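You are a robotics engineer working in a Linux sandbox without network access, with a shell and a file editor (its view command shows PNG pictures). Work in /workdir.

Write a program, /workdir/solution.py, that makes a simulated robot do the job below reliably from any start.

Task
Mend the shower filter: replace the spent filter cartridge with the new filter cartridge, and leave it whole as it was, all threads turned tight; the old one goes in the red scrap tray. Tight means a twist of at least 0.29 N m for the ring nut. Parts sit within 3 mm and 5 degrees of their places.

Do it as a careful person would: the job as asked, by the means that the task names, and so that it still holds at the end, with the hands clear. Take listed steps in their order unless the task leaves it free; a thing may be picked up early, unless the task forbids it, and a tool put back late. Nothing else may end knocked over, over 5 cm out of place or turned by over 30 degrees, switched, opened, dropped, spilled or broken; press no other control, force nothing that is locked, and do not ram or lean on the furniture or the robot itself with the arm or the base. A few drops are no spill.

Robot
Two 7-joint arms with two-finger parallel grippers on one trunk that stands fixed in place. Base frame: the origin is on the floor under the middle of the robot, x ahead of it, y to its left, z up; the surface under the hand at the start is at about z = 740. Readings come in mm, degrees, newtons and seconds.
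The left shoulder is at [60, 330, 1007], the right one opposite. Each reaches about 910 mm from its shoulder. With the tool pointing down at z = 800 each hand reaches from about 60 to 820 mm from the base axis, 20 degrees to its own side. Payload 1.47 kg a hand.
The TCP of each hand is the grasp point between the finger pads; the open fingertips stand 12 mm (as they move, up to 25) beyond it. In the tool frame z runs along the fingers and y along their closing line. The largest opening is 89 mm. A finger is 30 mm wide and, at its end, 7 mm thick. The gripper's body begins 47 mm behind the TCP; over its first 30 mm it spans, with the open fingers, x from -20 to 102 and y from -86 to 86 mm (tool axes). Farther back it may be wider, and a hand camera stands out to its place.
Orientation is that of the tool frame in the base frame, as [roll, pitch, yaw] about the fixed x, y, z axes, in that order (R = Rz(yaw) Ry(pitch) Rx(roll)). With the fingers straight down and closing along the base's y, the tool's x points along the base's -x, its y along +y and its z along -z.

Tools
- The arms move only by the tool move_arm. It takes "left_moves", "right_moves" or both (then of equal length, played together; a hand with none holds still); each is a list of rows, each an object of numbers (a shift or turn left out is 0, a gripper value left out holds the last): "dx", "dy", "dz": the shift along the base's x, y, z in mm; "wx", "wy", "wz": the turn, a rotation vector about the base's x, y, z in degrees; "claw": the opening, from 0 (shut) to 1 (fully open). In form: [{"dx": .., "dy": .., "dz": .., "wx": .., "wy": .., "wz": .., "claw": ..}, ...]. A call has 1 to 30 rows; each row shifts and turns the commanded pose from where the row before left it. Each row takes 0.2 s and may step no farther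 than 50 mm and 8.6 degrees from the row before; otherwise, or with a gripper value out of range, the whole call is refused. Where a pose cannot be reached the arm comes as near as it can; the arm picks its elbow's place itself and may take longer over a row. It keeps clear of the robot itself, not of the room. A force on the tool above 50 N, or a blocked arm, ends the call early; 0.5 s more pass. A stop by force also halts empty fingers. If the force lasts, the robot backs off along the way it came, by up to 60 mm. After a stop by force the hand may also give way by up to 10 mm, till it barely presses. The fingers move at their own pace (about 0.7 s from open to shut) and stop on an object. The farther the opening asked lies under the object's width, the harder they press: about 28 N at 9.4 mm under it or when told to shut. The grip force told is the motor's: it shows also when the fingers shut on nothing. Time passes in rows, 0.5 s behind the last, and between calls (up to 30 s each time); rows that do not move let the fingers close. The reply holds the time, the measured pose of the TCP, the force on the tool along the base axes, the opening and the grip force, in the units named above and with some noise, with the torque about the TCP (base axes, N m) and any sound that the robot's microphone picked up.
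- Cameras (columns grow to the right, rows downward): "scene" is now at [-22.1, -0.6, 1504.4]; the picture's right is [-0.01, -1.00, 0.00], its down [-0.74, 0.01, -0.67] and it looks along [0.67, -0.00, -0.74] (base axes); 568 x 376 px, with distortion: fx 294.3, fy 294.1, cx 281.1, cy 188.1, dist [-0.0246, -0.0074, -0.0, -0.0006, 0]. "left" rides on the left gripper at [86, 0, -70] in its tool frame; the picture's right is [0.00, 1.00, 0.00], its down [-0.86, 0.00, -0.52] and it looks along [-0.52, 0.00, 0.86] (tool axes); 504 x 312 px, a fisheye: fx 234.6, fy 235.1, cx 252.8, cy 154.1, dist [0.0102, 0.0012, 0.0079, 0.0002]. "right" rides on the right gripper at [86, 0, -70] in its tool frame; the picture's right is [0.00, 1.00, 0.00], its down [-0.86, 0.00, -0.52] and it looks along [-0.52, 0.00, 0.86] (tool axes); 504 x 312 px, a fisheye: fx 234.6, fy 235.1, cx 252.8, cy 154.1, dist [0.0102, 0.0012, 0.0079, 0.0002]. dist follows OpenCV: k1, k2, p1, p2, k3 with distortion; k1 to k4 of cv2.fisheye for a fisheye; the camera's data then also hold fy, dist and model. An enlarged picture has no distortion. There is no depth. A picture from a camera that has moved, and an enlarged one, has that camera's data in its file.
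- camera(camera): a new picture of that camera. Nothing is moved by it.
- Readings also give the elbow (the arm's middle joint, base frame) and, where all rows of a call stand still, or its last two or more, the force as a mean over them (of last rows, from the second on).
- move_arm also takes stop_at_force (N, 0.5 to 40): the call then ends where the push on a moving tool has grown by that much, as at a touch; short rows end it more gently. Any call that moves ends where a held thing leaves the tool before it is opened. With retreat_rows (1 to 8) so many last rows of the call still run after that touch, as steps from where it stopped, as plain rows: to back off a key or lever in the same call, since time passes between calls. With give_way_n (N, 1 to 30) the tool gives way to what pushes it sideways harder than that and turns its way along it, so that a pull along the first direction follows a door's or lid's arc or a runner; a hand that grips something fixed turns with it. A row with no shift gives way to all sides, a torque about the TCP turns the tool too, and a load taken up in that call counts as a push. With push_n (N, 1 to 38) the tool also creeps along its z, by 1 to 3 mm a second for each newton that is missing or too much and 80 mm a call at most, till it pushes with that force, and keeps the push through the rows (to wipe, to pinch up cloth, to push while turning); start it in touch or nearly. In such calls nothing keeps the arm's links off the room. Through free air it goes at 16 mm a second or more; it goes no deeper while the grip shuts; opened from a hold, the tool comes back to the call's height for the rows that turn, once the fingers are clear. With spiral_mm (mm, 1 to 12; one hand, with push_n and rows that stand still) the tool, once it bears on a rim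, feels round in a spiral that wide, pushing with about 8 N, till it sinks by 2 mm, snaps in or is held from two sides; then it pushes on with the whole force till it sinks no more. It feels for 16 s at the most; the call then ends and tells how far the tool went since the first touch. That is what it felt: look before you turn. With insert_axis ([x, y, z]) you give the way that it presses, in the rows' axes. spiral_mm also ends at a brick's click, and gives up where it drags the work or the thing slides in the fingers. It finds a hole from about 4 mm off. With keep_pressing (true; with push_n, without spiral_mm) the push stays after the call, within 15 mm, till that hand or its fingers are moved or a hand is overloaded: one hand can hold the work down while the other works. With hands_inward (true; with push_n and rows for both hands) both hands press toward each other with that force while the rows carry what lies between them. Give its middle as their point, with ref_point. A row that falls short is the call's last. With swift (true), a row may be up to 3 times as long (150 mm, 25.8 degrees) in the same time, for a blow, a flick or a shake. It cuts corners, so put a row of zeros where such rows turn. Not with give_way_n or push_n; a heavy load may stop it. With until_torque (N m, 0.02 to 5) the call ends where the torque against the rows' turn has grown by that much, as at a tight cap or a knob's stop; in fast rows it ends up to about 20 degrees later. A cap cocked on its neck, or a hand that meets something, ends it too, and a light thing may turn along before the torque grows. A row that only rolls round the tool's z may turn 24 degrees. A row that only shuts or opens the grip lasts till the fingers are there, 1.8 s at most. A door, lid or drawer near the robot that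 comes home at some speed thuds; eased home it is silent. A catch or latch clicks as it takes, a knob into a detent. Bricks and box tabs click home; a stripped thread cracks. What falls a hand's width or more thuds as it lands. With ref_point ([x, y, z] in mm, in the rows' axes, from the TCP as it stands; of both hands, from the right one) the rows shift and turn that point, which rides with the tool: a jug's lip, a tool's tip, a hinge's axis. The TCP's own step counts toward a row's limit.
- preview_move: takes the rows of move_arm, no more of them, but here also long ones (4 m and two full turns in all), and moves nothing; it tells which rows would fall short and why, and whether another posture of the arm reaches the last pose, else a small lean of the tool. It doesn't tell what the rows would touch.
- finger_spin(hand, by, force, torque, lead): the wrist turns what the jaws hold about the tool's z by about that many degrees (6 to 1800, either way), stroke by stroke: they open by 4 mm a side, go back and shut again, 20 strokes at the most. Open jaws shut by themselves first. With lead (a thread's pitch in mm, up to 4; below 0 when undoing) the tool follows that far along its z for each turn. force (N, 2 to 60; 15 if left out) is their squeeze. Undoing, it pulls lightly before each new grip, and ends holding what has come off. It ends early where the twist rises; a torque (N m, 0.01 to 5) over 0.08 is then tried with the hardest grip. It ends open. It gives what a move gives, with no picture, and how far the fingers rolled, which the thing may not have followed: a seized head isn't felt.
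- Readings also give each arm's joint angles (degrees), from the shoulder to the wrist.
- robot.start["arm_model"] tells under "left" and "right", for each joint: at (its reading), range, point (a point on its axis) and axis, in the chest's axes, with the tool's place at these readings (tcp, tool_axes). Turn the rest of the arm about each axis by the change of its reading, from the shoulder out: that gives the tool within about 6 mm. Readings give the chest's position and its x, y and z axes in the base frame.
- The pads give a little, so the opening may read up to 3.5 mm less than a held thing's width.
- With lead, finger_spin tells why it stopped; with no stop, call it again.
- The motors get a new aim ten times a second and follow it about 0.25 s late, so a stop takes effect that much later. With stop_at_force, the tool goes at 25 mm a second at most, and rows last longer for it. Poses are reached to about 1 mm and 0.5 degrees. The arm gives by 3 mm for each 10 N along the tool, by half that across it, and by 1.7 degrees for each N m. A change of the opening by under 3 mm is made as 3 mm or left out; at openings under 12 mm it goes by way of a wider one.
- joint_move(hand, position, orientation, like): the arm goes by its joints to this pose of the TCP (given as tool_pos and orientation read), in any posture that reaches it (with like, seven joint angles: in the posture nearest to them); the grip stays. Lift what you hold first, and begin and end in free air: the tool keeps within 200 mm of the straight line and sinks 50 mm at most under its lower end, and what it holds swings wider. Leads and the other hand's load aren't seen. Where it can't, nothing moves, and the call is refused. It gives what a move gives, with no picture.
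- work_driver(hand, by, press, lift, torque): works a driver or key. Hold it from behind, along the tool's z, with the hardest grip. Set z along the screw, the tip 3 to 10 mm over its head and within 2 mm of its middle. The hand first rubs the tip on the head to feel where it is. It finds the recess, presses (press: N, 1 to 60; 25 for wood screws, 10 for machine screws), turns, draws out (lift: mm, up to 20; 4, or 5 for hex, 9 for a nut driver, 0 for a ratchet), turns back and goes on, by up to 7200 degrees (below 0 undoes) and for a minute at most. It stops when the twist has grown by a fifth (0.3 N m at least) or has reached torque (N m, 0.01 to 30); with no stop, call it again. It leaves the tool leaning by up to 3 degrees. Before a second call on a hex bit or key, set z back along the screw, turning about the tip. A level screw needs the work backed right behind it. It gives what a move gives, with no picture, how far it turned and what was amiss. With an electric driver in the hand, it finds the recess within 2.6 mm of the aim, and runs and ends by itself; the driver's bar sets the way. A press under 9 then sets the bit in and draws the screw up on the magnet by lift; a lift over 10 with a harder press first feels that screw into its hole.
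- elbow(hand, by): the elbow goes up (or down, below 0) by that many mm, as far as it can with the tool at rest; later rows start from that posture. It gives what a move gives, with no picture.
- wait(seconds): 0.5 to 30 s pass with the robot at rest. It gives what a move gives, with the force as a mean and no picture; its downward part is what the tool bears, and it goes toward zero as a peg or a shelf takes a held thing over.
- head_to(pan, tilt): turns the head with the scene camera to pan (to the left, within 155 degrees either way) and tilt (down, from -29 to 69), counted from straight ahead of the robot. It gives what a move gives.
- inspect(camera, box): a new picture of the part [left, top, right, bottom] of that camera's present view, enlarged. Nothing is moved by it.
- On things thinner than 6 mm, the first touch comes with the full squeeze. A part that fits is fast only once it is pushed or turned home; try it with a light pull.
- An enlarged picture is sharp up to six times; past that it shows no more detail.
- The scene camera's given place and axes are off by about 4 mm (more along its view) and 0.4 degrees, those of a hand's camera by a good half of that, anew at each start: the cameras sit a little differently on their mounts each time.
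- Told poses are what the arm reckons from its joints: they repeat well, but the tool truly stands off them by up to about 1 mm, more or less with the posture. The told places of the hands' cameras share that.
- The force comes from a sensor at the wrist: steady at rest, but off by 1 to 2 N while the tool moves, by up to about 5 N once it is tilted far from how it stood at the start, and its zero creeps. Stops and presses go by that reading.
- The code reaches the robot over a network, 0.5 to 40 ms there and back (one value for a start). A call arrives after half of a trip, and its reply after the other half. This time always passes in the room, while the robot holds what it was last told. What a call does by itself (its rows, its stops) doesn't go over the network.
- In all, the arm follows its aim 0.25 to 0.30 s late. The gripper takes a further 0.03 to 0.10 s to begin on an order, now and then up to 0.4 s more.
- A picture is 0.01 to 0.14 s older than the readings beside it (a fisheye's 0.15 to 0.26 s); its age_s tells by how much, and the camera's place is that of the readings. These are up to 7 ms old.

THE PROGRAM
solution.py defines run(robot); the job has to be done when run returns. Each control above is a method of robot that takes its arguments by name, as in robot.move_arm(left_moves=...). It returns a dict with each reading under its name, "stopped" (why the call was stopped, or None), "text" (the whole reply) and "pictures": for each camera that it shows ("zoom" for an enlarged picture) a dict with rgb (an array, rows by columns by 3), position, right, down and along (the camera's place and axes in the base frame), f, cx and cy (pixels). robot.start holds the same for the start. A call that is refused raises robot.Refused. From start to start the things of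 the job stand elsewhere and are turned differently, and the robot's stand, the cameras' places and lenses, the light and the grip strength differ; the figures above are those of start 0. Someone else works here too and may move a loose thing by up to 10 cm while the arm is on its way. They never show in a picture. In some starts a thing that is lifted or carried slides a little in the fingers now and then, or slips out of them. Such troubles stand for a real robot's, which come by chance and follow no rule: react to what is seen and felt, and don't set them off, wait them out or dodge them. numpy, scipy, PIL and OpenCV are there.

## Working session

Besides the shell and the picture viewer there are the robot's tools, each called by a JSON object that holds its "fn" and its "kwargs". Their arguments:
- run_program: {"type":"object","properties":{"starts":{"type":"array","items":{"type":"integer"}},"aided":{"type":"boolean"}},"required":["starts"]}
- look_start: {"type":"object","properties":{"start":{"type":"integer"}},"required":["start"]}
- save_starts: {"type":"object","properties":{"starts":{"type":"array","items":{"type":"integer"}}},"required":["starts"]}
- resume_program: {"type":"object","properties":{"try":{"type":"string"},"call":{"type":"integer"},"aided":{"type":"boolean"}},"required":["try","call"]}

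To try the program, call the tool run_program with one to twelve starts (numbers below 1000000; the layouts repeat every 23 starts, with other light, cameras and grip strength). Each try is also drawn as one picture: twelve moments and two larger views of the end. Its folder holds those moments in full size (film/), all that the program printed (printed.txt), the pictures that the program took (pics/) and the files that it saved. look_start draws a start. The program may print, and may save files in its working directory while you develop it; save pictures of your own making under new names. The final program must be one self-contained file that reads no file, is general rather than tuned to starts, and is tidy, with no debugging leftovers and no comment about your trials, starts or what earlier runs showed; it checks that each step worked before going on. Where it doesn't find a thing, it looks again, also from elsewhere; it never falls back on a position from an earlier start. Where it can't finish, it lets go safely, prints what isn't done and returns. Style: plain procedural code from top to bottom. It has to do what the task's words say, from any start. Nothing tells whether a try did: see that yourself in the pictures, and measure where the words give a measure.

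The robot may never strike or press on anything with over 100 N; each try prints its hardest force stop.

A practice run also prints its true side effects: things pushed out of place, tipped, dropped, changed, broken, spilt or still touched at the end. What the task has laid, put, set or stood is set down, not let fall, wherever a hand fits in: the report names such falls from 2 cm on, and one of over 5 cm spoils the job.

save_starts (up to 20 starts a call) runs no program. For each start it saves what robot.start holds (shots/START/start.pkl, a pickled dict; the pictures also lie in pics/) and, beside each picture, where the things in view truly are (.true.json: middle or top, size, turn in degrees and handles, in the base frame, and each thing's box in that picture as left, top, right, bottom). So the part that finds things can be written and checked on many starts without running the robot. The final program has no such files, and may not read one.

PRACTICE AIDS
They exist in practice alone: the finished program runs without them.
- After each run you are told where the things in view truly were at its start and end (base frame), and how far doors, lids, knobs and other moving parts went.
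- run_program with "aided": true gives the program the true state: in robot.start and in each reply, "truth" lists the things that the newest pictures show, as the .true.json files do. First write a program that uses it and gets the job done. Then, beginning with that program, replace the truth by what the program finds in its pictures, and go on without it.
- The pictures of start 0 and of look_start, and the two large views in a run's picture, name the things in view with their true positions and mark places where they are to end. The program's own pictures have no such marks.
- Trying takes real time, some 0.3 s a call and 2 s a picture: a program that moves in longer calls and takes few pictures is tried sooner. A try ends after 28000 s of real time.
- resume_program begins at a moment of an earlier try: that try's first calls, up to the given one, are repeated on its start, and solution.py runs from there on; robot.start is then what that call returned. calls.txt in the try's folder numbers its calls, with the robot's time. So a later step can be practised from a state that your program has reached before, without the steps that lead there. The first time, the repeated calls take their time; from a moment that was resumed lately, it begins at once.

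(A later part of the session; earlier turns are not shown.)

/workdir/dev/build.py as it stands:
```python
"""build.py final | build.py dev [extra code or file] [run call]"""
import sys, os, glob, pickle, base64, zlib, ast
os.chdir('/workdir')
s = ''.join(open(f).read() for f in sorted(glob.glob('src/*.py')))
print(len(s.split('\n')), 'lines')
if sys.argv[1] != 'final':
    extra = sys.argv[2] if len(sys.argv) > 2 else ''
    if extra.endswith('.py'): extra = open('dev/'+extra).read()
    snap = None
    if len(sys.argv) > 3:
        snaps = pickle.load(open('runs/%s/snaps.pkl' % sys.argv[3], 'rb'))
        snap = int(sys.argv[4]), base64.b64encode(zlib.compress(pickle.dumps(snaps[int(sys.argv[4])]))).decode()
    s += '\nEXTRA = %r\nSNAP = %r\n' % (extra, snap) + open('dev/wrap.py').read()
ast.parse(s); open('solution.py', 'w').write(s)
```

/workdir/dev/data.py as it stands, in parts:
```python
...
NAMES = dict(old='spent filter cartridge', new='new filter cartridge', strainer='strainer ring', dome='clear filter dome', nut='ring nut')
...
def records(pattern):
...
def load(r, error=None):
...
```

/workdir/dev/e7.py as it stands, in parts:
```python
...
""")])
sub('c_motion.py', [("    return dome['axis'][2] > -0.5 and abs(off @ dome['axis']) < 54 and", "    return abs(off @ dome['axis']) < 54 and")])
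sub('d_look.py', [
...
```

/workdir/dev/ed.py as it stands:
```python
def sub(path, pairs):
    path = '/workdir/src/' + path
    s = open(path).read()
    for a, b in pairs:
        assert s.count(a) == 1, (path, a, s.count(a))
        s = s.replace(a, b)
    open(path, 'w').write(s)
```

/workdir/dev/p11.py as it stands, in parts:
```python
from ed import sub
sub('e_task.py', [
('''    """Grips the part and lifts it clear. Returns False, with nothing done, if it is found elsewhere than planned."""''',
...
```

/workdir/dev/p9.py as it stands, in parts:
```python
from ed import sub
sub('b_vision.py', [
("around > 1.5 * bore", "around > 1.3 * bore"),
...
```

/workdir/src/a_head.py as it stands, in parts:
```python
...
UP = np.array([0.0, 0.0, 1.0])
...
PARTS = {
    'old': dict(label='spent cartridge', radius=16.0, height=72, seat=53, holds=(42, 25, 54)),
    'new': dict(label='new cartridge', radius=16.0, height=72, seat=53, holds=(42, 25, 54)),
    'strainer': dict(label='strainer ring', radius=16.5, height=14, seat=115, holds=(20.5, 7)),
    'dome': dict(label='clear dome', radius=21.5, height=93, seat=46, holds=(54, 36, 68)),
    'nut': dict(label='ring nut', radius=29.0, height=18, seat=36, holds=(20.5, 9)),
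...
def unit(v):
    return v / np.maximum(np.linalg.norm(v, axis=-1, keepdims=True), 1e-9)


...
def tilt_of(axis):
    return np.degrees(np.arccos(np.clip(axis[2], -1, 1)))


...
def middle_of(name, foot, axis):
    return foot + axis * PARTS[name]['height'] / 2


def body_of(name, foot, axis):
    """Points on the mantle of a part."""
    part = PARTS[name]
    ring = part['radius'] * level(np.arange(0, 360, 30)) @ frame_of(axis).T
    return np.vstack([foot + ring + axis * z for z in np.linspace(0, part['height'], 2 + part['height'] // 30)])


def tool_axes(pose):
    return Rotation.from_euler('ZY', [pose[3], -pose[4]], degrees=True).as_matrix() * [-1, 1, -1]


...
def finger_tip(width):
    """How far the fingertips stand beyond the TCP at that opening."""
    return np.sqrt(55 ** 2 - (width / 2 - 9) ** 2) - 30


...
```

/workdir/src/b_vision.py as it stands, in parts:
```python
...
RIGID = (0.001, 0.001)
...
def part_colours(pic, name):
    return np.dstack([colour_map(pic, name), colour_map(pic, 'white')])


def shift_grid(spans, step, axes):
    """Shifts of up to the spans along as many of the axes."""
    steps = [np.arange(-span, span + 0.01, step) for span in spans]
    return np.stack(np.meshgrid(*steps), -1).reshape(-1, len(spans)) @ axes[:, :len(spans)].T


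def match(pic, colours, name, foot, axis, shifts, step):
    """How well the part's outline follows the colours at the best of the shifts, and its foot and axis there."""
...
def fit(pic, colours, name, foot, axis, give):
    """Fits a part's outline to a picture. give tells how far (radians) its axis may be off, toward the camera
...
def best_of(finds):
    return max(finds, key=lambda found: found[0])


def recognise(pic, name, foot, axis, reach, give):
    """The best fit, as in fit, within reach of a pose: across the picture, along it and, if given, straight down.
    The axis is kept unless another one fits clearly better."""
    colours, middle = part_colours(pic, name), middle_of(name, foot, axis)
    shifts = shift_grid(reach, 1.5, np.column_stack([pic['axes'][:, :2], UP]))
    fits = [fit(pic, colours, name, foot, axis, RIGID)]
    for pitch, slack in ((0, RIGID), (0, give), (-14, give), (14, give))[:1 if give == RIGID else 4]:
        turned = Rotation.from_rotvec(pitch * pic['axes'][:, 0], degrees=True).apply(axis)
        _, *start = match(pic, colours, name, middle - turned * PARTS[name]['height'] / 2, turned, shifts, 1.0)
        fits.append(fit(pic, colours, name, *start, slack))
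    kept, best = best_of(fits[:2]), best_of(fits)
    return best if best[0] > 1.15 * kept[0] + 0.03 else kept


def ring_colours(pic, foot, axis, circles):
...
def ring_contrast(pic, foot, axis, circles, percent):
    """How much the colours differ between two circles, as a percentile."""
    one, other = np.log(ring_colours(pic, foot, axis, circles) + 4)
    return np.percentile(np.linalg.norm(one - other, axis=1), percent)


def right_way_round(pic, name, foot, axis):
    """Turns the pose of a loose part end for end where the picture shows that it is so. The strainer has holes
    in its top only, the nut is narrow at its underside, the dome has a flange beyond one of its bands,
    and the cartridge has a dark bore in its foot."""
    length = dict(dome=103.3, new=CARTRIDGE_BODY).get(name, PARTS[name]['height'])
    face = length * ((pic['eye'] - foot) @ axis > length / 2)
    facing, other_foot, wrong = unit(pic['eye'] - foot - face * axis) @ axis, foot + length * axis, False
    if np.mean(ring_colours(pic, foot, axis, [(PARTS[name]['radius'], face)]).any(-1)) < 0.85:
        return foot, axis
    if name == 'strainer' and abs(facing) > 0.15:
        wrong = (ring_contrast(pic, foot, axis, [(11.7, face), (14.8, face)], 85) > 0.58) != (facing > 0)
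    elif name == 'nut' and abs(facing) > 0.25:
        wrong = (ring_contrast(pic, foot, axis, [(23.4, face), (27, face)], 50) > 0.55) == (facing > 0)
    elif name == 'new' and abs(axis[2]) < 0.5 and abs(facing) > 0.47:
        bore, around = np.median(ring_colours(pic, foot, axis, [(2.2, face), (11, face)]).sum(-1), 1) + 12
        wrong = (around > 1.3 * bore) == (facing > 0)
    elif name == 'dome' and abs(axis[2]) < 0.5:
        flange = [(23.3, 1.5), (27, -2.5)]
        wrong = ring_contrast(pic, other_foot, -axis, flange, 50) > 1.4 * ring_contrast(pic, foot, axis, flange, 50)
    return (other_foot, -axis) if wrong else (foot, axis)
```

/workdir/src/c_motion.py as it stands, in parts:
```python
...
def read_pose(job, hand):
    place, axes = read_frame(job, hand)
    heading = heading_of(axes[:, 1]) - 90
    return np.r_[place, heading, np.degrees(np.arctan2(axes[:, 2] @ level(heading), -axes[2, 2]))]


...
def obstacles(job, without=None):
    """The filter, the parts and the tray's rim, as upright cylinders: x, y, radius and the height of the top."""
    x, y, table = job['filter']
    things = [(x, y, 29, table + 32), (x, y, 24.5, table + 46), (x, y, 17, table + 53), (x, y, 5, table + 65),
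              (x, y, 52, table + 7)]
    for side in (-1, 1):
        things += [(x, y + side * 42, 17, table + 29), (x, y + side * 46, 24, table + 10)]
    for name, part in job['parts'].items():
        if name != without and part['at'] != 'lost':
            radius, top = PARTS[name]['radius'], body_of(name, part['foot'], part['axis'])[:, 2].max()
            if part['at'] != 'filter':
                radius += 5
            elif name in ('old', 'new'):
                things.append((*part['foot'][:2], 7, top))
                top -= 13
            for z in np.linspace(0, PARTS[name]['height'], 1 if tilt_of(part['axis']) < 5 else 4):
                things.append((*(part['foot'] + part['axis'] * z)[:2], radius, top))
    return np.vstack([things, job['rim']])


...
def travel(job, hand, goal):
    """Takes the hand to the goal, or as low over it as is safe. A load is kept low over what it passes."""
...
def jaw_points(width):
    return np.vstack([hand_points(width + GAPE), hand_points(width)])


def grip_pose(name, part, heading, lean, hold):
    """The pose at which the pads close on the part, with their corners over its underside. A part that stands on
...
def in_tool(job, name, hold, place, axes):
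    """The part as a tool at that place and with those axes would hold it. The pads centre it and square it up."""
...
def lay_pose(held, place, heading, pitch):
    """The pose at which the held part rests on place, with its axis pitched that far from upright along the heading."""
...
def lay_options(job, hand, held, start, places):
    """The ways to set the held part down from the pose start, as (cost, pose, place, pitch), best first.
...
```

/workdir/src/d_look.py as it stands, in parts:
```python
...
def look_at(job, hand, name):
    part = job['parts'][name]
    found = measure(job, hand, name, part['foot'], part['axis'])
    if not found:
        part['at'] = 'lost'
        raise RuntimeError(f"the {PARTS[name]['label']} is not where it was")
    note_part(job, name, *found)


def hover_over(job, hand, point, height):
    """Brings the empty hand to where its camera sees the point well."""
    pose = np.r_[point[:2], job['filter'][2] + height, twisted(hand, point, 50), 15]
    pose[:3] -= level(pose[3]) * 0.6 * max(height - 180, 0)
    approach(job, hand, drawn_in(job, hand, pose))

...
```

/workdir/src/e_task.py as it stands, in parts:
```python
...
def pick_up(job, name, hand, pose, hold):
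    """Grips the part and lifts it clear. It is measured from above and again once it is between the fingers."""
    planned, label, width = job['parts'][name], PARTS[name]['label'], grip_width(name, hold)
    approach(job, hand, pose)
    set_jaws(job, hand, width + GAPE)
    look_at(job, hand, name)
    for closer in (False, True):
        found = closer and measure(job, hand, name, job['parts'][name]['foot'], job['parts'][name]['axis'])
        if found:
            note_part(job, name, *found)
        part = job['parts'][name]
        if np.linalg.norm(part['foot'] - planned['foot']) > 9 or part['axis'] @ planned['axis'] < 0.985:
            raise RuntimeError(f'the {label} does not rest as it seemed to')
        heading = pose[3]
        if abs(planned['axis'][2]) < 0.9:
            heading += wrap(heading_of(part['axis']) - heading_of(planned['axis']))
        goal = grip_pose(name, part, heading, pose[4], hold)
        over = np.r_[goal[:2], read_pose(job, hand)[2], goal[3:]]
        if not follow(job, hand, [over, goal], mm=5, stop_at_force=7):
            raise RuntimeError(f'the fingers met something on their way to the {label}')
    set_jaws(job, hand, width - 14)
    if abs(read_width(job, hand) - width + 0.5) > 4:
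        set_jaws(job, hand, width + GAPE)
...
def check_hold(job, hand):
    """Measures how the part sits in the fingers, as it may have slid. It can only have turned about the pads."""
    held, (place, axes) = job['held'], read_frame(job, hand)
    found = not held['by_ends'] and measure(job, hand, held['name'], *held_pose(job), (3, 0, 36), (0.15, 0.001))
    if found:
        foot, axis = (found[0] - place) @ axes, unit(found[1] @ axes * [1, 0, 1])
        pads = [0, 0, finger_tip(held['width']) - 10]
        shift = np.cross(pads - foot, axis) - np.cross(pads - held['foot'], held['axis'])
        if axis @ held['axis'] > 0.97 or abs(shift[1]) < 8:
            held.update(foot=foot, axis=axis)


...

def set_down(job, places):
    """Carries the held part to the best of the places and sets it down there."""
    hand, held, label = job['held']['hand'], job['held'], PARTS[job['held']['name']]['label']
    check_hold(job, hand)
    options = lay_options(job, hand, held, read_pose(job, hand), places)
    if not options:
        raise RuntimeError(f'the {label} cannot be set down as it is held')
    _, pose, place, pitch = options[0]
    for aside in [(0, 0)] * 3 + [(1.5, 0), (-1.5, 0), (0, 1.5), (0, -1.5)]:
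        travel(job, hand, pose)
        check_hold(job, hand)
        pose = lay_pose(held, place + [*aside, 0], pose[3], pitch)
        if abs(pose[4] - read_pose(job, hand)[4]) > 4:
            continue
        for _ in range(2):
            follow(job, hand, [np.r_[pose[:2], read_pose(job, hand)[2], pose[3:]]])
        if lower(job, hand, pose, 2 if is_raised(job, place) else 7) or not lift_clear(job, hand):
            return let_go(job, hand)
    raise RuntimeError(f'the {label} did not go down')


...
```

View /workdir/m0.png

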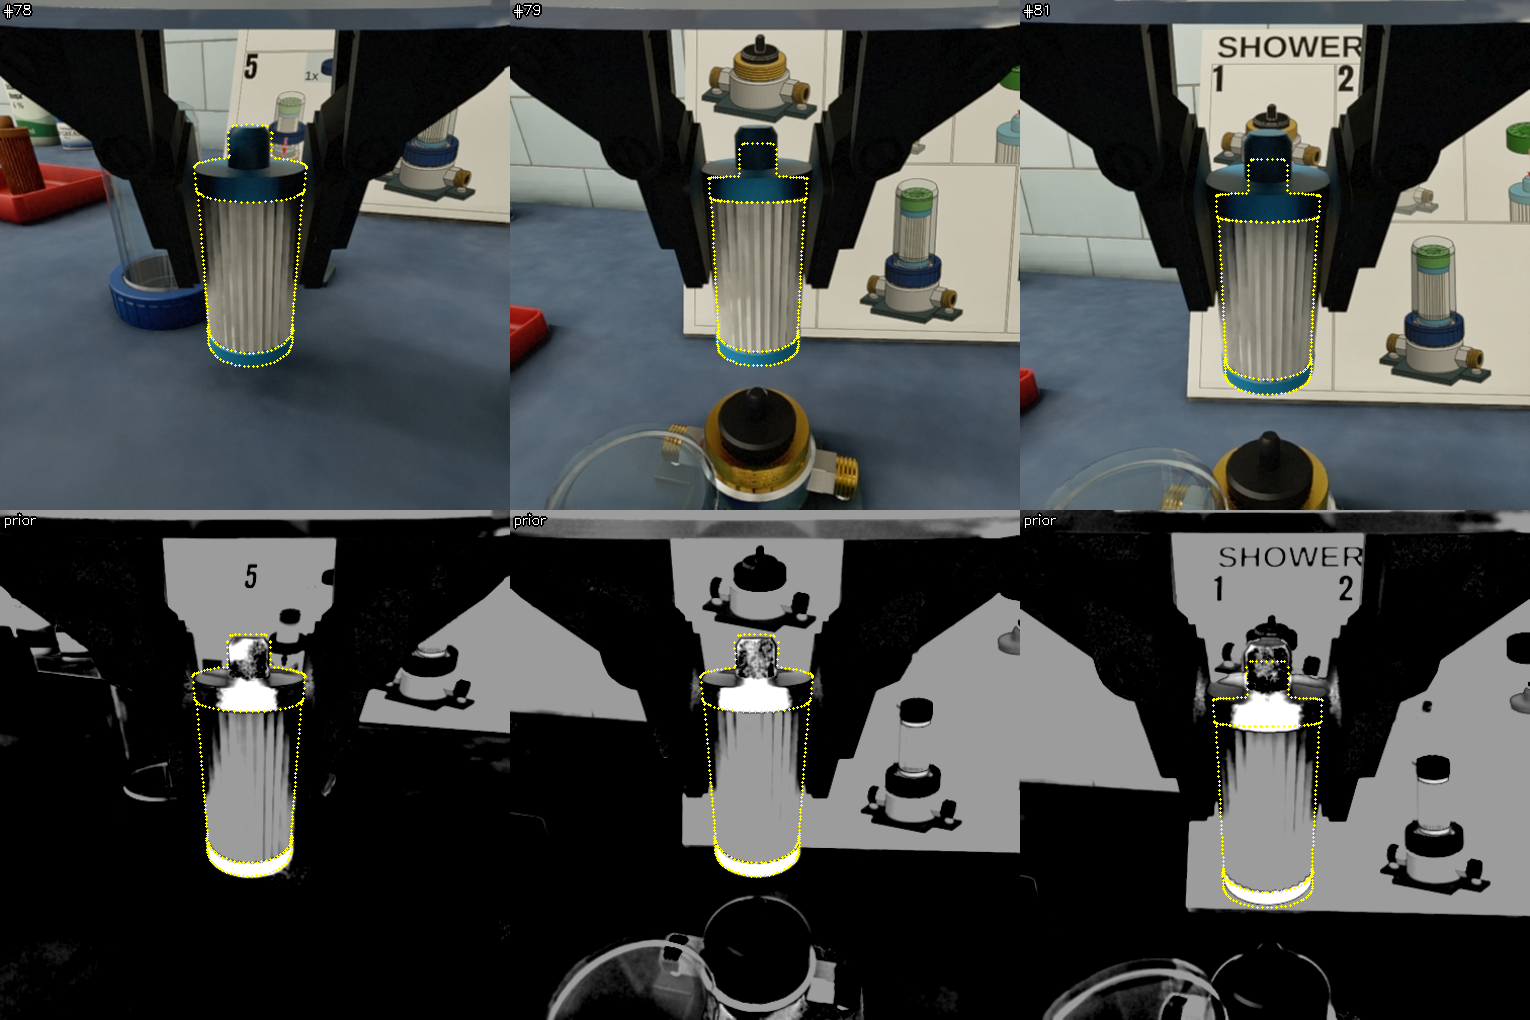

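```bash
cd /workdir/dev && cat > e66.py <<'EOF'
from data import *
rows = []
for r in records('0[345]*'):
    if not (r['held'] and r.get('name') and r.get('out') and r['truth'].get(NAMES[r['name']])): continue
    name = r['name']; t = r['truth'][NAMES[name]]; place, axes = r['frame']
    pads = place + axes @ [0, 0, finger_tip(r['held']['width']) - 10]
    foot, axis = r['out']
    shift = (np.cross(pads - foot, axis) - np.cross(pads - r['foot'], r['axis'])) @ axes[:, 1]
    e0 = middle_of(name, r['foot'], r['axis']) - t['centre']; e1 = middle_of(name, foot, axis) - t['centre']
    rows.append((abs(shift * axis[2]), r['run'], r['n'], name, np.hypot(*e0[:2]), np.hypot(*e1[:2]), e0[2], e1[2], tilt_of(r['axis']), tilt_of(axis), t['tilt']))
rows.sort(reverse=True); print(len(rows))
for x in rows[:28]: print('%.1f %s #%d %s xy %.1f -> %.1f z %.0f -> %.0f tilt %.0f -> %.0f true %.0f' % x)
EOF
python3 e66.py; cat > e67.py <<'EOF'
from data import *
snaps = pickle.load(open('/workdir/runs/056_start70/snaps.pkl','rb')); job = snaps[354]
part = job['parts']['strainer'] = dict(at='table', foot=np.array([464.5,-179.1,job['filter'][2]+14]), axis=-UP)
for lean in (45, 40, -45):
    pose = grip_pose('strainer', part, -12.4, lean, 20.5); held = in_tool(job, 'strainer', 20.5, pose[:3], tool_axes(pose))
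    for pitch in (90, -90):
        lay = lay_pose(held, np.r_[500, 0, job['filter'][2]], -50, pitch)
        pts = jaw_points(33) @ tool_axes(lay).T + lay[:3]
        print(lean, pitch, lay, pts[:, 2].min() - job['filter'][2], middle_of('strainer', held['foot'], held['axis']), finger_tip(33))
EOF
python3 e67.py
```

```text
755
11.0 052_start63 #77 new xy 0.7 -> 9.7 z 1 -> -5 tilt 0 -> 9 true 0
10.4 056_start80 #79 new xy 0.7 -> 9.4 z -0 -> -6 tilt 0 -> 9 true 0
8.0 050_start46 #22 dome xy 0.4 -> 8.2 z 24 -> 7 tilt 0 -> 0 true 0
7.9 052_start60 #93 dome xy 2.8 -> 8.3 z 25 -> 4 tilt 0 -> 0 true 1
7.7 052_start60 #101 dome xy 8.1 -> 5.0 z 7 -> 2 tilt 0 -> 9 true 12
7.4 052_start66 #47 old xy 5.6 -> 0.4 z 7 -> -0 tilt 0 -> 8 true 8
5.2 056_start80 #81 new xy 10.1 -> 15.2 z -4 -> -6 tilt 0 -> 0 true 13
4.5 056_start76 #55 old xy 1.0 -> 5.5 z -1 -> 1 tilt 0 -> 0 true 1
3.3 052_start60 #100 dome xy 7.6 -> 10.9 z 4 -> 7 tilt 0 -> 0 true 7
2.6 056_start70 #101 strainer xy 3.0 -> 0.4 z -2 -> -1 tilt 0 -> 0 true 1
2.4 056_start70 #123 dome xy 0.8 -> 1.9 z -1 -> -1 tilt 0 -> 0 true 5
2.4 050_start51 #60 new xy 2.6 -> 0.9 z 18 -> 1 tilt 0 -> 0 true 1
2.1 052_start67 #79 strainer xy 3.0 -> 1.0 z -0 -> 0 tilt 0 -> 0 true 0
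2.0 052_start57 #82 strainer xy 1.2 -> 1.1 z 0 -> 0 tilt 0 -> 0 true 0
1.9 050_start49 #92 strainer xy 0.9 -> 2.6 z 0 -> -0 tilt 0 -> 0 true 1
1.6 052_start67 #89 strainer xy 1.7 -> 0.2 z -0 -> 0 tilt 0 -> 0 true 1
1.6 052_start60 #99 dome xy 5.8 -> 7.4 z 4 -> 3 tilt 0 -> 0 true 6
1.5 052_start58 #34 strainer xy 0.6 -> 1.9 z 1 -> 1 tilt 0 -> 0 true 0
1.4 052_start57 #93 dome xy 2.3 -> 0.9 z -2 -> 0 tilt 0 -> 0 true 0
1.2 056_start70 #78 strainer xy 1.6 -> 0.4 z 0 -> 0 tilt 180 -> 180 true 180
1.2 043_start39 #47 old xy 0.7 -> 1.1 z -1 -> -1 tilt 0 -> 0 true 1
1.1 050_start51 #106 strainer xy 0.2 -> 1.0 z 1 -> 1 tilt 0 -> 0 true 0
1.1 040_start28 #71 strainer xy 0.4 -> 0.9 z -0 -> -1 tilt 0 -> 0 true 0
1.1 056_start73 #45 strainer xy 0.9 -> 0.4 z 1 -> 0 tilt 0 -> 0 true 0
1.1 040_start29 #68 strainer xy 0.3 -> 0.8 z -0 -> -0 tilt 0 -> 0 true 0
1.1 052_start60 #33 strainer xy 1.9 -> 1.0 z -3 -> -3 tilt 0 -> 0 true 2
1.0 056_start76 #115 strainer xy 0.8 -> 0.7 z -1 -> -1 tilt 0 -> 0 true 0
1.0 052_start60 #95 dome xy 7.5 -> 8.5 z 4 -> 5 tilt 0 -> 0 true 1
45 90 [484.75  18.17 743.42 -50.   135.  ] -217.36063200129695 [ 7.41  0.   26.14] 24.486236794258417
45 -90 [515.25 -18.17 769.91 -50.   -45.  ] 1.8223304703362828 [ 7.41  0.   26.14] 24.486236794258417
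40 90 [484.44  18.54 744.35 -50.   130.  ] -202.1543789158594 [ 6.12  0.   26.45] 24.486236794258417
40 -90 [515.56 -18.54 768.98 -50.   -50.  ] 1.5814572563499496 [ 6.12  0.   26.45] 24.486236794258417
-45 90 [484.75  18.17 769.91 -50.    45.  ] 1.8223304703362828 [-7.41  0.   26.14] 24.486236794258417
-45 -90 [ 515.25  -18.17  743.42  -50.   -135.  ] -217.36063200129695 [-7.41  0.   26.14] 24.486236794258417
```

```bash
cd /workdir/dev && cat > e68.py <<'EOF'
from data import *
from multiprocessing import Pool
cv2.setNumThreads(1)
def one(r):
    pic = load(r); name = r['name']; t = r['truth'][NAMES[name]]; foot, axis = r['foot'], r['axis']
    reach, give = ((3, 0, 36), (.15, .001)) if r['held'] else ((9, 9), (.15, .15))
    colours, middle = part_colours(pic, name), middle_of(name, foot, axis)
    shifts = shift_grid(reach, 1.5, np.column_stack([pic['axes'][:, :2], UP]))
    fits = [fit(pic, colours, name, foot, axis, RIGID)]
    for pitch, slack in ((0, RIGID), (0, give), (-14, give), (14, give)):
        turned = Rotation.from_rotvec(pitch * pic['axes'][:, 0], degrees=True).apply(axis)
        _, *start = match(pic, colours, name, middle - turned * PARTS[name]['height'] / 2, turned, shifts, 1.0)
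        fits.append(fit(pic, colours, name, *start, slack))
    out = []
    for seen, f, a in fits + [(0, foot, axis)]:
        e = middle_of(name, f, a) - t['centre']
        out.append((seen, np.hypot(*e[:2]), e[2], tilt_of(a) - t['tilt'], np.linalg.norm(f - foot), np.linalg.norm(np.cross(f - foot, unit(middle - pic['eye'])))))
    return r['run'], r['n'], name, bool(r['held']), np.array(out)
rs = [r for r in records('0[45]*') if r.get('name') and r['truth'].get(NAMES[r['name']]) and r['camera'] != 'scene' and len(r['args']) < 3]
rs = [r for r in rs if np.linalg.norm(np.cross(np.array(json.load(open(r['path']+'.json'))['position']) - r['foot'], r['axis'])) > (60 if r['name'] == 'dome' else 30)]
print(len(rs))
with Pool(2) as P: res = P.map(one, rs, 20)
pickle.dump(res, open('e68.pkl', 'wb'))
EOF
OMP_NUM_THREADS=1 OPENBLAS_NUM_THREADS=1 python3 e68.py; cat > e69.py <<'EOF'
import pickle, numpy as np
res = pickle.load(open('e68.pkl', 'rb'))
def bad(v): return v[1] > 3.5 or abs(v[3]) > 5 or abs(v[2]) > 5
def rule(o, lim, ratio, a=1.15, b=.03):
    k = o[:2, 0].argmax(); bst = o[:5, 0].argmax()
    if o[0, 4] < lim and o[0, 0] > ratio * o[bst, 0]: return 0
    return bst if o[bst, 0] > a * o[k, 0] + b else k
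for held in (True, False):
    R = [x for x in res if x[3] == held]
    for args in ((0, 1), (1, .6), (1.5, .6), (1.5, .7), (1.5, .5), (2, .6), (0, 1, 1.3, .05), (0, 1, 1.15, .1)):
        n = [x for x in R if bad(x[4][rule(x[4], *args)])]
        print(held, len(R), args, 'bad', len(n), 'of them from a good prior', sum(not bad(x[4][5]) for x in n))
for x in res:
    o = x[4]; i, j = rule(o, 0, 1), rule(o, 1.5, .6)
    if bad(o[i]) != bad(o[j]) or bad(o[j]) and not bad(o[5]): print(x[:4], i, j, 'prior', o[5, 1:4].round(1), 'still', o[0].round(2), 'old', o[i].round(2))
EOF
python3 e69.py
```

```text
2139
True 724 (0, 1) bad 33 of them from a good prior 7
True 724 (1, 0.6) bad 31 of them from a good prior 5
True 724 (1.5, 0.6) bad 31 of them from a good prior 5
True 724 (1.5, 0.7) bad 31 of them from a good prior 5
True 724 (1.5, 0.5) bad 31 of them from a good prior 5
True 724 (2, 0.6) bad 30 of them from a good prior 4
True 724 (0, 1, 1.3, 0.05) bad 33 of them from a good prior 5
True 724 (0, 1, 1.15, 0.1) bad 33 of them from a good prior 5
False 1415 (0, 1) bad 72 of them from a good prior 0
False 1415 (1, 0.6) bad 72 of them from a good prior 0
False 1415 (1.5, 0.6) bad 72 of them from a good prior 0
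False 1415 (1.5, 0.7) bad 72 of them from a good prior 0
False 1415 (1.5, 0.5) bad 72 of them from a good prior 0
False 1415 (2, 0.6) bad 72 of them from a good prior 0
False 1415 (0, 1, 1.3, 0.05) bad 73 of them from a good prior 1
False 1415 (0, 1, 1.15, 0.1) bad 72 of them from a good prior 0
('050_start50', 91, 'strainer', True) 0 0 prior [0.4 0.2 0.1] still [ 0.56  2.07 -7.02  0.1   7.6   0.93] old [ 0.56  2.07 -7.02  0.1   7.6   0.93]
('050_start55', 118, 'new', True) 1 1 prior [0.4 0.5 0.2] still [0.05 1.38 0.75 0.18 1.71 0.8 ] old [ 0.06  3.3  30.49  0.18 30.21 30.05]
('052_start63', 77, 'new', True) 4 0 prior [0.7 0.8 0.3] still [0.35 0.72 0.42 0.26 0.37 0.32] old [ 0.46  9.82 -5.38  9.44  6.59  3.99]
('056_start69', 121, 'strainer', True) 1 1 prior [ 0.5 -0.7 -0.1] still [ 0.53  0.78 -5.29 -0.1   4.76  0.55] old [ 0.55  0.81 -5.17 -0.11  4.65  0.61]
('056_start70', 90, 'strainer', True) 1 1 prior [ 0.7 -0.3  0.8] still [ 0.53  2.72 -6.1   0.77  6.18  0.97] old [ 0.54  2.72 -6.1   0.77  6.18  0.97]
('056_start76', 55, 'old', True) 1 1 prior [ 1.  -0.9 -0.8] still [ 0.41  5.65  1.49 -0.84  5.24  1.62] old [ 0.42  5.62  1.48 -0.84  5.21  1.62]
('056_start80', 79, 'new', True) 4 0 prior [ 0.7 -0.1  0.2] still [ 0.33  0.84 -0.45  0.17  0.45  0.29] old [ 0.42  9.37 -5.82  9.26  6.12  3.71]
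```

```bash
cd /workdir/dev && cat > p12.py <<'EOF'
from ed import sub
sub('b_vision.py', [
('''    The axis is kept unless another one fits clearly better."""''',
 '''    The axis is kept unless another one fits clearly better, and by far better if the pose itself fits."""'''),
("""    kept, best = best_of(fits[:2]), best_of(fits)
""", """    kept, best = best_of(fits[:2]), best_of(fits)
    if np.linalg.norm(fits[0][1] - foot) < 1.5 and fits[0][0] > 0.65 * best[0]:
        return fits[0]
"""),
('''the dome has a flange beyond one of its bands,
    and the cartridge has a dark bore in its foot."""''', '''the cartridge has a dark bore in its foot, and the dome
    has a flange beyond one of its bands, at the end that mostly lies higher."""'''),
("""        flange = [(23.3, 1.5), (27, -2.5)]
        wrong = ring_contrast(pic, other_foot, -axis, flange, 50) > 1.4 * ring_contrast(pic, foot, axis, flange, 50)
""", """        flange, odds = [(23.3, 1.5), (27, -2.5)], 1.4 / np.exp(np.clip(10 * axis[2], -1, 1))
        wrong = ring_contrast(pic, other_foot, -axis, flange, 50) > odds * ring_contrast(pic, foot, axis, flange, 50)
"""),
])
sub('c_motion.py', [
("""            radius, top = PARTS[name]['radius'], body_of(name, part['foot'], part['axis'])[:, 2].max()
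            if part['at'] != 'filter':
""", """            foot, axis, radius, height = part['foot'], part['axis'], PARTS[name]['radius'], PARTS[name]['height']
            top, length = body_of(name, foot, axis)[:, 2].max(), height * axis
            if height < radius and abs(axis[2]) < 0.2:
                length, radius = 1.7 * radius * np.cross(axis, UP), height / 2
            if part['at'] != 'filter':
"""),
("""                things.append((*part['foot'][:2], 7, top))
""", """                things.append((*foot[:2], 7, top))
"""),
("""            for z in np.linspace(0, PARTS[name]['height'], 1 if tilt_of(part['axis']) < 5 else 4):
                things.append((*(part['foot'] + part['axis'] * z)[:2], radius, top))
""", """            for share in np.linspace(-0.5, 0.5, 1 if tilt_of(axis) < 5 else 4):
                things.append((*(middle_of(name, foot, axis) + share * length)[:2], radius, top))
"""),
])
sub('e_task.py', [
('''    """Measures how the part sits in the fingers, as it may have slid. It can only have turned about the pads."""
''', '''    """Measures how the part sits in the fingers, and returns whether it has slid. It can only have turned about
    the pads, and a change that is all along the line of sight is not to be trusted."""
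'''),
("""    if found:
        foot, axis = (found[0] - place) @ axes, unit(found[1] @ axes * [1, 0, 1])
        pads = [0, 0, finger_tip(held['width']) - 10]
        shift = np.cross(pads - foot, axis) - np.cross(pads - held['foot'], held['axis'])
        if axis @ held['axis'] > 0.97 or abs(shift[1]) < 8:
            held.update(foot=foot, axis=axis)
""", """    if not found:
        return False
    foot, axis = (found[0] - place) @ axes, unit(found[1] @ axes * [1, 0, 1])
    pads, sight = [0, 0, finger_tip(held['width']) - 10], unit(held['foot'] - job['mounts'][hand]['eye'])
    moved, turned = foot - held['foot'], np.linalg.norm(axis - held['axis'])
    across = np.cross(pads - foot, axis) - np.cross(pads - held['foot'], held['axis'])
    if turned > 0.25 and abs(across[1]) > 8 or abs(moved @ sight) > 2 + 1.8 * np.linalg.norm(np.cross(moved, sight)):
        return False
    held.update(foot=foot, axis=axis)
    return np.linalg.norm(moved) > 5 or turned > 0.07
"""),
('''def set_down(job, places):
    """Carries the held part to the best of the places and sets it down there."""
    hand, held, label = job['held']['hand'], job['held'], PARTS[job['held']['name']]['label']
    check_hold(job, hand)
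    options = lay_options(job, hand, held, read_pose(job, hand), places)
    if not options:
        raise RuntimeError(f'the {label} cannot be set down as it is held')
    _, pose, place, pitch = options[0]
    for aside in [(0, 0)] * 3 + [(1.5, 0), (-1.5, 0), (0, 1.5), (0, -1.5)]:
        travel(job, hand, pose)
        check_hold(job, hand)
        pose = lay_pose(held, place + [*aside, 0], pose[3], pitch)
        if abs(pose[4] - read_pose(job, hand)[4]) > 4:
            continue
''', '''def best_lay(job, hand, places):
    options = lay_options(job, hand, job['held'], read_pose(job, hand), places)
    if not options:
        raise RuntimeError(f"the {PARTS[job['held']['name']]['label']} cannot be set down as it is held")
    return options[0][1:]


def set_down(job, places):
    """Carries the held part to the best of the places and sets it down there."""
    hand, held, label = job['held']['hand'], job['held'], PARTS[job['held']['name']]['label']
    pose, place, pitch = best_lay(job, hand, places)
    if check_hold(job, hand):
        pose, place, pitch = best_lay(job, hand, places)
    for aside in [(0, 0)] * 3 + [(1.5, 0), (-1.5, 0), (0, 1.5), (0, -1.5)]:
        travel(job, hand, pose)
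        if check_hold(job, hand):
            pose, place, pitch = best_lay(job, hand, places)
            continue
        pose = lay_pose(held, place + [*aside, 0], pose[3], pitch)
'''),
])
EOF
PYTHONPATH=. python3 p12.py; cd ..; awk 'length>120 {print FILENAME": "FNR}' src/*.py; python3 dev/build.py dev "def screw_on(*a): raise SystemExit" 056_start74 402
```

```text
1359 lines
```

{"fn": "resume_program", "kwargs": {"try": "056_start74", "call": 402, "aided": true}}

```text
start 74: the program ran to its end; ended at 2412 s after 1111 calls; force stops 0; side effects: none; picture: runs/057_start74/film.png
truly, at the start (base frame, mm): new filter cartridge middle [619.0, -207.0, 776.0], turned -156.0 degrees; strainer ring middle [658.0, 0.0, 862.0], turned -90.0 degrees; clear filter dome middle [658.0, 0.0, 832.0], turned -90.0 degrees; ring nut middle [658.0, 0.0, 785.0], turned -90.0 degrees; spent filter cartridge middle [658.0, 0.0, 829.0], turned -90.0 degrees; scrap top [698.0, 260.0, 744.0], turned -90.0 degrees
truly, at the end (base frame, mm): 
Setback: the clear dome is not between the fingers.
Setback: the left hand did not get there (stopped in row 2 (left hand): the held thing left the tool
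Setback: the clear dome is not between the fingers.
Setback: the clear dome does not rest as it seemed to.
Setback: the clear dome does not rest as it seemed to.
Setback: the clear dome does not rest as it seemed to.
Setback: the clear dome is not between the fingers.
Setback: the clear dome is not between the fingers.
Setback: the clear dome is not between the fingers.
Setback: the clear dome is not between the fingers.
Setback: the clear dome does not rest as it seemed to.
Setback: the clear dome does not rest as it seemed to.
Setback: the clear dome is not between the fingers.
Setback: the clear dome did not go down.
Setback: the clear dome cannot be set down as it is held.
Setback: the clear dome did not go down.
Setback: the clear dome did not go down.
Setback: the clear dome did not go down.
Setback: the clear dome did not go down.
Setback: the clear dome did not go down.
Not done: the strainer ring is not in its place; the clear dome is not in its place; the ring nut is
END t=2412 cpu=165 made slips=0
```

```bash
cd /workdir && grep -v "ident old\|seen 0.[012]\| tray " runs/057_start74/log.txt | cut -c1-170 | head -90
```

```text
== stock call 402 t=666 free
   #4 s ident dome at [605.  49. 762.] seen 0.47 [576.9  69.1 771.6] tilt 96 head -70 | true [594.0, 26.0, 766.0] tilt 96 err [-1.1 -0.3  0.6]
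   #6 s ident dome at [612.  -9. 762.] seen 0.47 [592.5  10.2 772.2] tilt 96 head -69 | true [594.0, 26.0, 766.0] tilt 96 err [ 14.9 -59.1   1.5]
   #7 s ident dome at [648.  18. 762.] seen 0.43 [577.7  70.  770.9] tilt 95 head -71 | true [594.0, 26.0, 766.0] tilt 96 err [-1.2  0.3  0.7]
   #10 s ident dome at [654. -27. 762.] seen 0.47 [591.6   9.6 773.1] tilt 96 head -69 | true [594.0, 26.0, 766.0] tilt 96 err [ 13.8 -59.7   1.9]
   #11 s ident dome at [582.  57. 762.] seen 0.47 [577.   69.2 771.8] tilt 96 head -70 | true [594.0, 26.0, 766.0] tilt 96 err [-1.1 -0.2  0.7]
   #13 s ident nut at [605.  49. 762.] seen 0.62 [587.4  39.7 769.3] tilt 90 head 107 | true [586.0, 48.0, 768.0] tilt 90 err [-1.2  0.3  1.3]
   #14 s ident nut at [658.   0. 785.] seen 0.31 [616.6  61.6 768.9] tilt 81 head -77 | true [586.0, 48.0, 768.0] tilt 90 err [32.7  4.9  2.3]
   #15 s ident nut at [576.  42. 762.] seen 0.59 [587.6  39.6 769.3] tilt 90 head 107 | true [586.0, 48.0, 768.0] tilt 90 err [-1.1  0.2  1.3]
   #16 s ident nut at [621.  51. 762.] seen 0.64 [582.4  57.2 769.2] tilt 90 head -73 | true [586.0, 48.0, 768.0] tilt 90 err [-1.   0.6  1.3]
   #17 s ident nut at [531.  42. 762.] seen 0.36 [576.1  34.9 770.4] tilt 94 head 102 | true [586.0, 48.0, 768.0] tilt 90 err [-11.8  -4.3   1.8]
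shove dome ('left', array([603.6, -76. , 778. ,  22.5,  45. ]), array([576. ,  -0.9, 778. ,  22.5,  45. ]))
== stock call 427 t=704 free
   #21 s ident dome at [593.  26. 762.] seen 0.91 [578.1 112.8 776. ] tilt 98 head -81 | true [588.0, 67.0, 767.0] tilt 98 err [-2.4  0.4  2.5]
   #22 s ident nut at [585.  49. 769.] seen 0.59 [585.8  70.1 769.2] tilt 90 head 106 | true [585.0, 78.0, 768.0] tilt 90 err [-1.7  0.7  1.3]
   #23 s ident nut at [573.  75. 762.] seen 0.63 [580.3  87.4 769.4] tilt 91 head -74 | true [585.0, 78.0, 768.0] tilt 90 err [-2.1  0.7  1.3]
   #24 s ident nut at [618.  84. 762.] seen 0.68 [580.2  87.4 769.4] tilt 91 head -73 | true [585.0, 78.0, 768.0] tilt 90 err [-2.2  0.8  1.3]
shove dome ('left', array([592.5, -34.6, 778.6,  24.4,  25. ]), array([579.4,  44.3, 778.6,  24.4,  25. ]))
== stock call 443 t=741 free
   #28 s ident dome at [586.  67. 762.] seen 0.79 [579.  156.1 761.7] tilt 88 head -84 | true [582.0, 108.0, 766.0] tilt 87 err [ 2.   1.9 -2.3]
   #29 s ident nut at [583.  79. 769.] seen 0.60 [579.8  95.5 769.4] tilt 90 head -75 | true [584.0, 86.0, 768.0] tilt 90 err [-1.8  0.9  1.3]
pick_up t=748 dome left [582.9 120.3 776.8  96.1   0. ] twist 118 hold 36
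   #30 l dome seen 0.94 [577.1 154.2 765.1] tilt 87.6 moved [-1.9 -1.9  3.4] | true [582.0, 108.0, 766.0] tilt 87 err [ 0.1 -0.   1.1]
   #31 l dome seen 0.90 [577.4 154.  765.1] tilt 87.6 moved [ 0.3 -0.2  0. ] | true [582.0, 108.0, 766.0] tilt 87 err [ 0.4 -0.2  1.1]
   #32 l dome seen 0.85 [577.7 154.5 787.6] tilt 87.6 moved [ 0.3  0.6 -0.4] | true [582.0, 108.0, 789.0] tilt 88 err [0.4 0.3 0.5]
   #33 l dome seen 0.87 [516.8 -37.  787.7] tilt 89.7 moved [-0.1 -0.2 -0.1] | true [481.0, -67.0, 787.0] tilt 90 err [ 0.7 -0.6  0.9]
lower t=777 [488.8 -60.5 783.1  40.8   2.4] twist 83 now [488.7 -60.5 801.4  40.6   2.2] held [-36.5  -0.4  15.3] True
let_go t=780 [488.7 -60.8 781.7  41.1   2.4]
   #34 l dome seen 0.56 [516.6 -36.5 766.8] tilt 90.0 moved [-0.3  0.3 -1.1] | true [482.0, -67.0, 766.0] tilt 88 err [-0.4 -0.1  0.8]
== stock call 470 t=784 free
   #39 s ident strainer at [658.   0. 862.] seen 0.90 [658.7  -0.1 855.3] tilt 0 head -19 | true [659.0, 0.0, 862.0] tilt 0 err [-0.3 -0.1  0.3]
   #40 l strainer seen 0.96 [658.8  -0.2 856. ] tilt 0.1 moved [1.1 0.6 0.7] | true [659.0, 0.0, 862.0] tilt 0 err [-0.2 -0.2  1. ]
   #41 s ident dome at [482. -67. 767.] seen 0.47 [488.1 -60.9 764.4] tilt 91 head 41 | true [482.0, -67.0, 766.0] tilt 88 err [41.  36.9 -2.8]
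   #42 s ident dome at [504. -48. 762.] seen 0.46 [488.3 -61.  764.1] tilt 91 head 41 | true [482.0, -67.0, 766.0] tilt 88 err [41.2 36.8 -3. ]
   #47 s ident dome at [468. -75. 762.] seen 0.46 [ 440.9 -104.   763.9] tilt 91 head 41 | true [482.0, -67.0, 766.0] tilt 88 err [-6.2 -6.2 -3.2]
   #49 s ident nut at [510. -43. 762.] seen 0.31 [459.  -80.5 769.2] tilt 86 head -126 | true [455.0, -90.0, 768.0] tilt 90 err [-1.3  2.3  1.9]
   #51 s ident nut at [474. -96. 762.] seen 0.86 [459.  -84.  769.3] tilt 90 head -136 | true [455.0, -90.0, 768.0] tilt 90 err [-2.4 -0.4  1.3]
pick_up t=804 dome left [534.8 -19.7 773.7  41.5 -38. ] twist 78 hold 54
   #52 l dome seen 0.45 [488.5 -61.  768.6] tilt 91.5 moved [ 0.4 -0.1  4.2] | true [482.0, -67.0, 766.0] tilt 88 err [41.4 36.8  1.4]
   #53 l dome seen 0.44 [489.4 -61.1 767.7] tilt 91.5 moved [ 0.8 -0.1 -0.9] | true [482.0, -67.0, 766.0] tilt 88 err [42.2 36.7  0.5]
Setback: the clear dome is not between the fingers.
== stock call 502 t=828 free
   #57 s ident dome at [524. -30. 766.] seen 0.47 [488.4 -61.2 763.8] tilt 91 head 41 | true [482.0, -67.0, 766.0] tilt 88 err [41.2 36.6 -3.1]
   #58 s ident dome at [504. -48. 762.] seen 0.45 [489.4 -61.2 762.4] tilt 90 head 42 | true [482.0, -67.0, 766.0] tilt 88 err [42.  36.9 -3.9]
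   #63 s ident dome at [468. -75. 762.] seen 0.47 [ 440.9 -104.3  763.4] tilt 91 head 42 | true [482.0, -67.0, 766.0] tilt 88 err [-6.3 -6.5 -3.4]
   #65 s ident nut at [453. -90. 769.] seen 0.87 [446.2 -96.6 769.3] tilt 90 head 44 | true [455.0, -90.0, 768.0] tilt 90 err [-2.4 -0.3  1.3]
pick_up t=835 dome left [536.1 -19.8 776.9  41.4 -38. ] twist 78 hold 54
   #66 l dome seen 0.47 [488.8 -61.2 768.6] tilt 91.5 moved [-0.5 -0.1  0.9] | true [482.0, -67.0, 766.0] tilt 88 err [41.7 36.6  1.3]
   #67 l dome seen 0.44 [488.8 -61.2 767.4] tilt 91.5 moved [-0.  -0.1 -1.2] | true [482.0, -67.0, 766.0] tilt 88 err [41.7 36.5  0.2]
      t=858 left [535.2, -19.8, 776.7] F [0.1, 0.2, 0.7] ['stopped in row 2 (left hand): the held thing left the tool; the commanded pose is now the measured one']
Setback: the left hand did not get there (stopped in row 2 (left hand): the held thing left the tool; the commanded pose is now the measured one).
== stock call 525 t=858 free
   #71 s ident dome at [524. -30. 766.] seen 0.42 [490.5 -67.3 762.1] tilt 90 head 36 | true [482.0, -72.0, 766.0] tilt 88 err [46.1 32.  -4.1]
   #72 s ident dome at [504. -51. 762.] seen 0.47 [489.  -67.5 763.5] tilt 91 head 34 | true [482.0, -72.0, 766.0] tilt 88 err [45.5 30.6 -3.3]
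   #78 s ident dome at [453. -99. 762.] seen 0.41 [516.  -40.  768.8] tilt 94 head -138 | true [482.0, -72.0, 766.0] tilt 88 err [-0.4  0.9 -0.8]
   #79 s ident nut at [453. -90. 769.] seen 0.77 [457.6 -83.9 769.3] tilt 90 head -137 | true [454.0, -90.0, 768.0] tilt 90 err [-3.  -0.   1.3]
pick_up t=864 dome left [525.7 -42.6 773.6  34.1 -38. ] twist 73 hold 36
   #80 l dome seen 0.43 [489.3 -67.3 768.4] tilt 91.0 moved [0.3 0.1 4.8] | true [482.0, -72.0, 766.0] tilt 88 err [45.8 30.8  1.6]
   #81 l dome seen 0.42 [489.1 -67.2 767.8] tilt 91.0 moved [-0.2  0.1 -0.5] | true [482.0, -72.0, 766.0] tilt 88 err [45.6 30.9  1. ]
Setback: the clear dome is not between the fingers.
== stock call 549 t=888 free
   #85 s ident dome at [528. -41. 767.] seen 0.44 [ 439.3 -109.   760.8] tilt 85 head 43 | true [482.0, -72.0, 766.0] tilt 88 err [-8.9 -5.3 -1.3]
   #86 s ident dome at [501. -51. 762.] seen 0.44 [490.4 -67.1 761.7] tilt 89 head 35 | true [482.0, -72.0, 766.0] tilt 88 err [46.6 31.5 -3.8]
   #91 s ident dome at [453. -99. 762.] seen 0.42 [ 438.  -108.9  761.7] tilt 86 head 42 | true [482.0, -72.0, 766.0] tilt 88 err [-9.5 -5.9 -0.8]
   #93 s ident nut at [453. -90. 769.] seen 0.79 [457.6 -84.  769.3] tilt 90 head -137 | true [454.0, -90.0, 768.0] tilt 90 err [-3.  -0.1  1.3]
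pick_up t=895 dome left [495.8 -56.2 776.9  43.  -45. ] twist 85 hold 68
Setback: the clear dome does not rest as it seemed to.
== stock call 568 t=910 free
   #98 s ident dome at [476. -68. 769.] seen 0.47 [ 435.9 -104.3  763.3] tilt 91 head 35 | true [482.0, -72.0, 766.0] tilt 88 err [-7.8 -6.  -3.5]
   #99 s ident dome at [504. -51. 762.] seen 0.44 [490.4 -67.1 761.7] tilt 89 head 34 | true [482.0, -72.0, 766.0] tilt 88 err [46.9 31.  -3.8]
   #104 s ident dome at [453. -99. 762.] seen 0.41 [ 437.9 -108.9  761.7] tilt 86 head 42 | true [482.0, -72.0, 766.0] tilt 88 err [-9.5 -6.  -0.8]
   #106 s ident nut at [453. -90. 769.] seen 0.79 [457.6 -83.9 769.3] tilt 90 head -137 | true [454.0, -90.0, 768.0] tilt 90 err [-3.  -0.1  1.3]
pick_up t=914 dome left [498.8 -61.1 772.8  34.5 -38. ] twist 76 hold 68
   #107 l dome seen 0.44 [520.8 -44.8 761. ] tilt 89.0 moved [84.8 59.6 -2.3] | true [482.0, -72.0, 766.0] tilt 88 err [ 0.5  0.9 -4.3]
Setback: the clear dome does not rest as it seemed to.
== stock call 586 t=928 free
   #111 s ident dome at [482. -71. 763.] seen 0.45 [521.6 -45.3 762.3] tilt 90 head -145 | true [482.0, -72.0, 766.0] tilt 88 err [ 1.3  0.2 -4. ]
   #112 s ident dome at [501. -51. 762.] seen 0.44 [490.4 -67.1 761.7] tilt 89 head 35 | true [482.0, -72.0, 766.0] tilt 88 err [46.7 31.4 -3.8]
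   #117 s ident dome at [453. -99. 762.] seen 0.42 [515.4 -39.4 768.6] tilt 94 head -138 | true [482.0, -72.0, 766.0] tilt 88 err [-0.9  1.3 -0.9]
   #119 s ident nut at [453. -90. 769.] seen 0.76 [457.6 -83.9 769.3] tilt 90 head -137 | true [454.0, -90.0, 768.0] tilt 90 err [-3.  -0.1  1.3]
pick_up t=933 dome left [498.  -60.4 773.   34.5 -38. ] twist 76 hold 36
   #120 l dome seen 0.43 [519.7 -46.  770.1] tilt 89.0 moved [-1.1 -1.3  8.3] | true [482.0, -72.0, 766.0] tilt 88 err [-0.6 -0.4  4.8]
   #121 l dome seen 0.36 [518.9 -47.6 772.2] tilt 89.0 moved [-0.7 -1.6  2.1] | true [482.0, -72.0, 766.0] tilt 88 err [-1.4 -1.9  7. ]
Setback: the clear dome does not rest as it seemed to.
== stock call 606 t=953 free
   #125 s ident dome at [481. -74. 773.] seen 0.44 [490.3 -67.1 761.8] tilt 90 head 34 | true [482.0, -72.0, 766.0] tilt 88 err [46.7 31.1 -4. ]
   #126 s ident dome at [501. -51. 762.] seen 0.45 [490.4 -67.1 761.7] tilt 89 head 34 | true [482.0, -72.0, 766.0] tilt 88 err [46.8 31.1 -3.8]
   #131 s ident dome at [453. -96. 762.] seen 0.42 [515.3 -39.4 768.7] tilt 94 head -138 | true [482.0, -72.0, 766.0] tilt 88 err [-0.9  1.3 -0.8]
   #133 s ident nut at [453. -90. 769.] seen 0.76 [457.8 -83.7 769.3] tilt 90 head -137 | true [454.0, -90.0, 768.0] tilt 90 err [-2.7  0.2  1.3]
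pick_up t=959 dome left [527.  -42.1 772.8  34.3 -38. ] twist 73 hold 36
```

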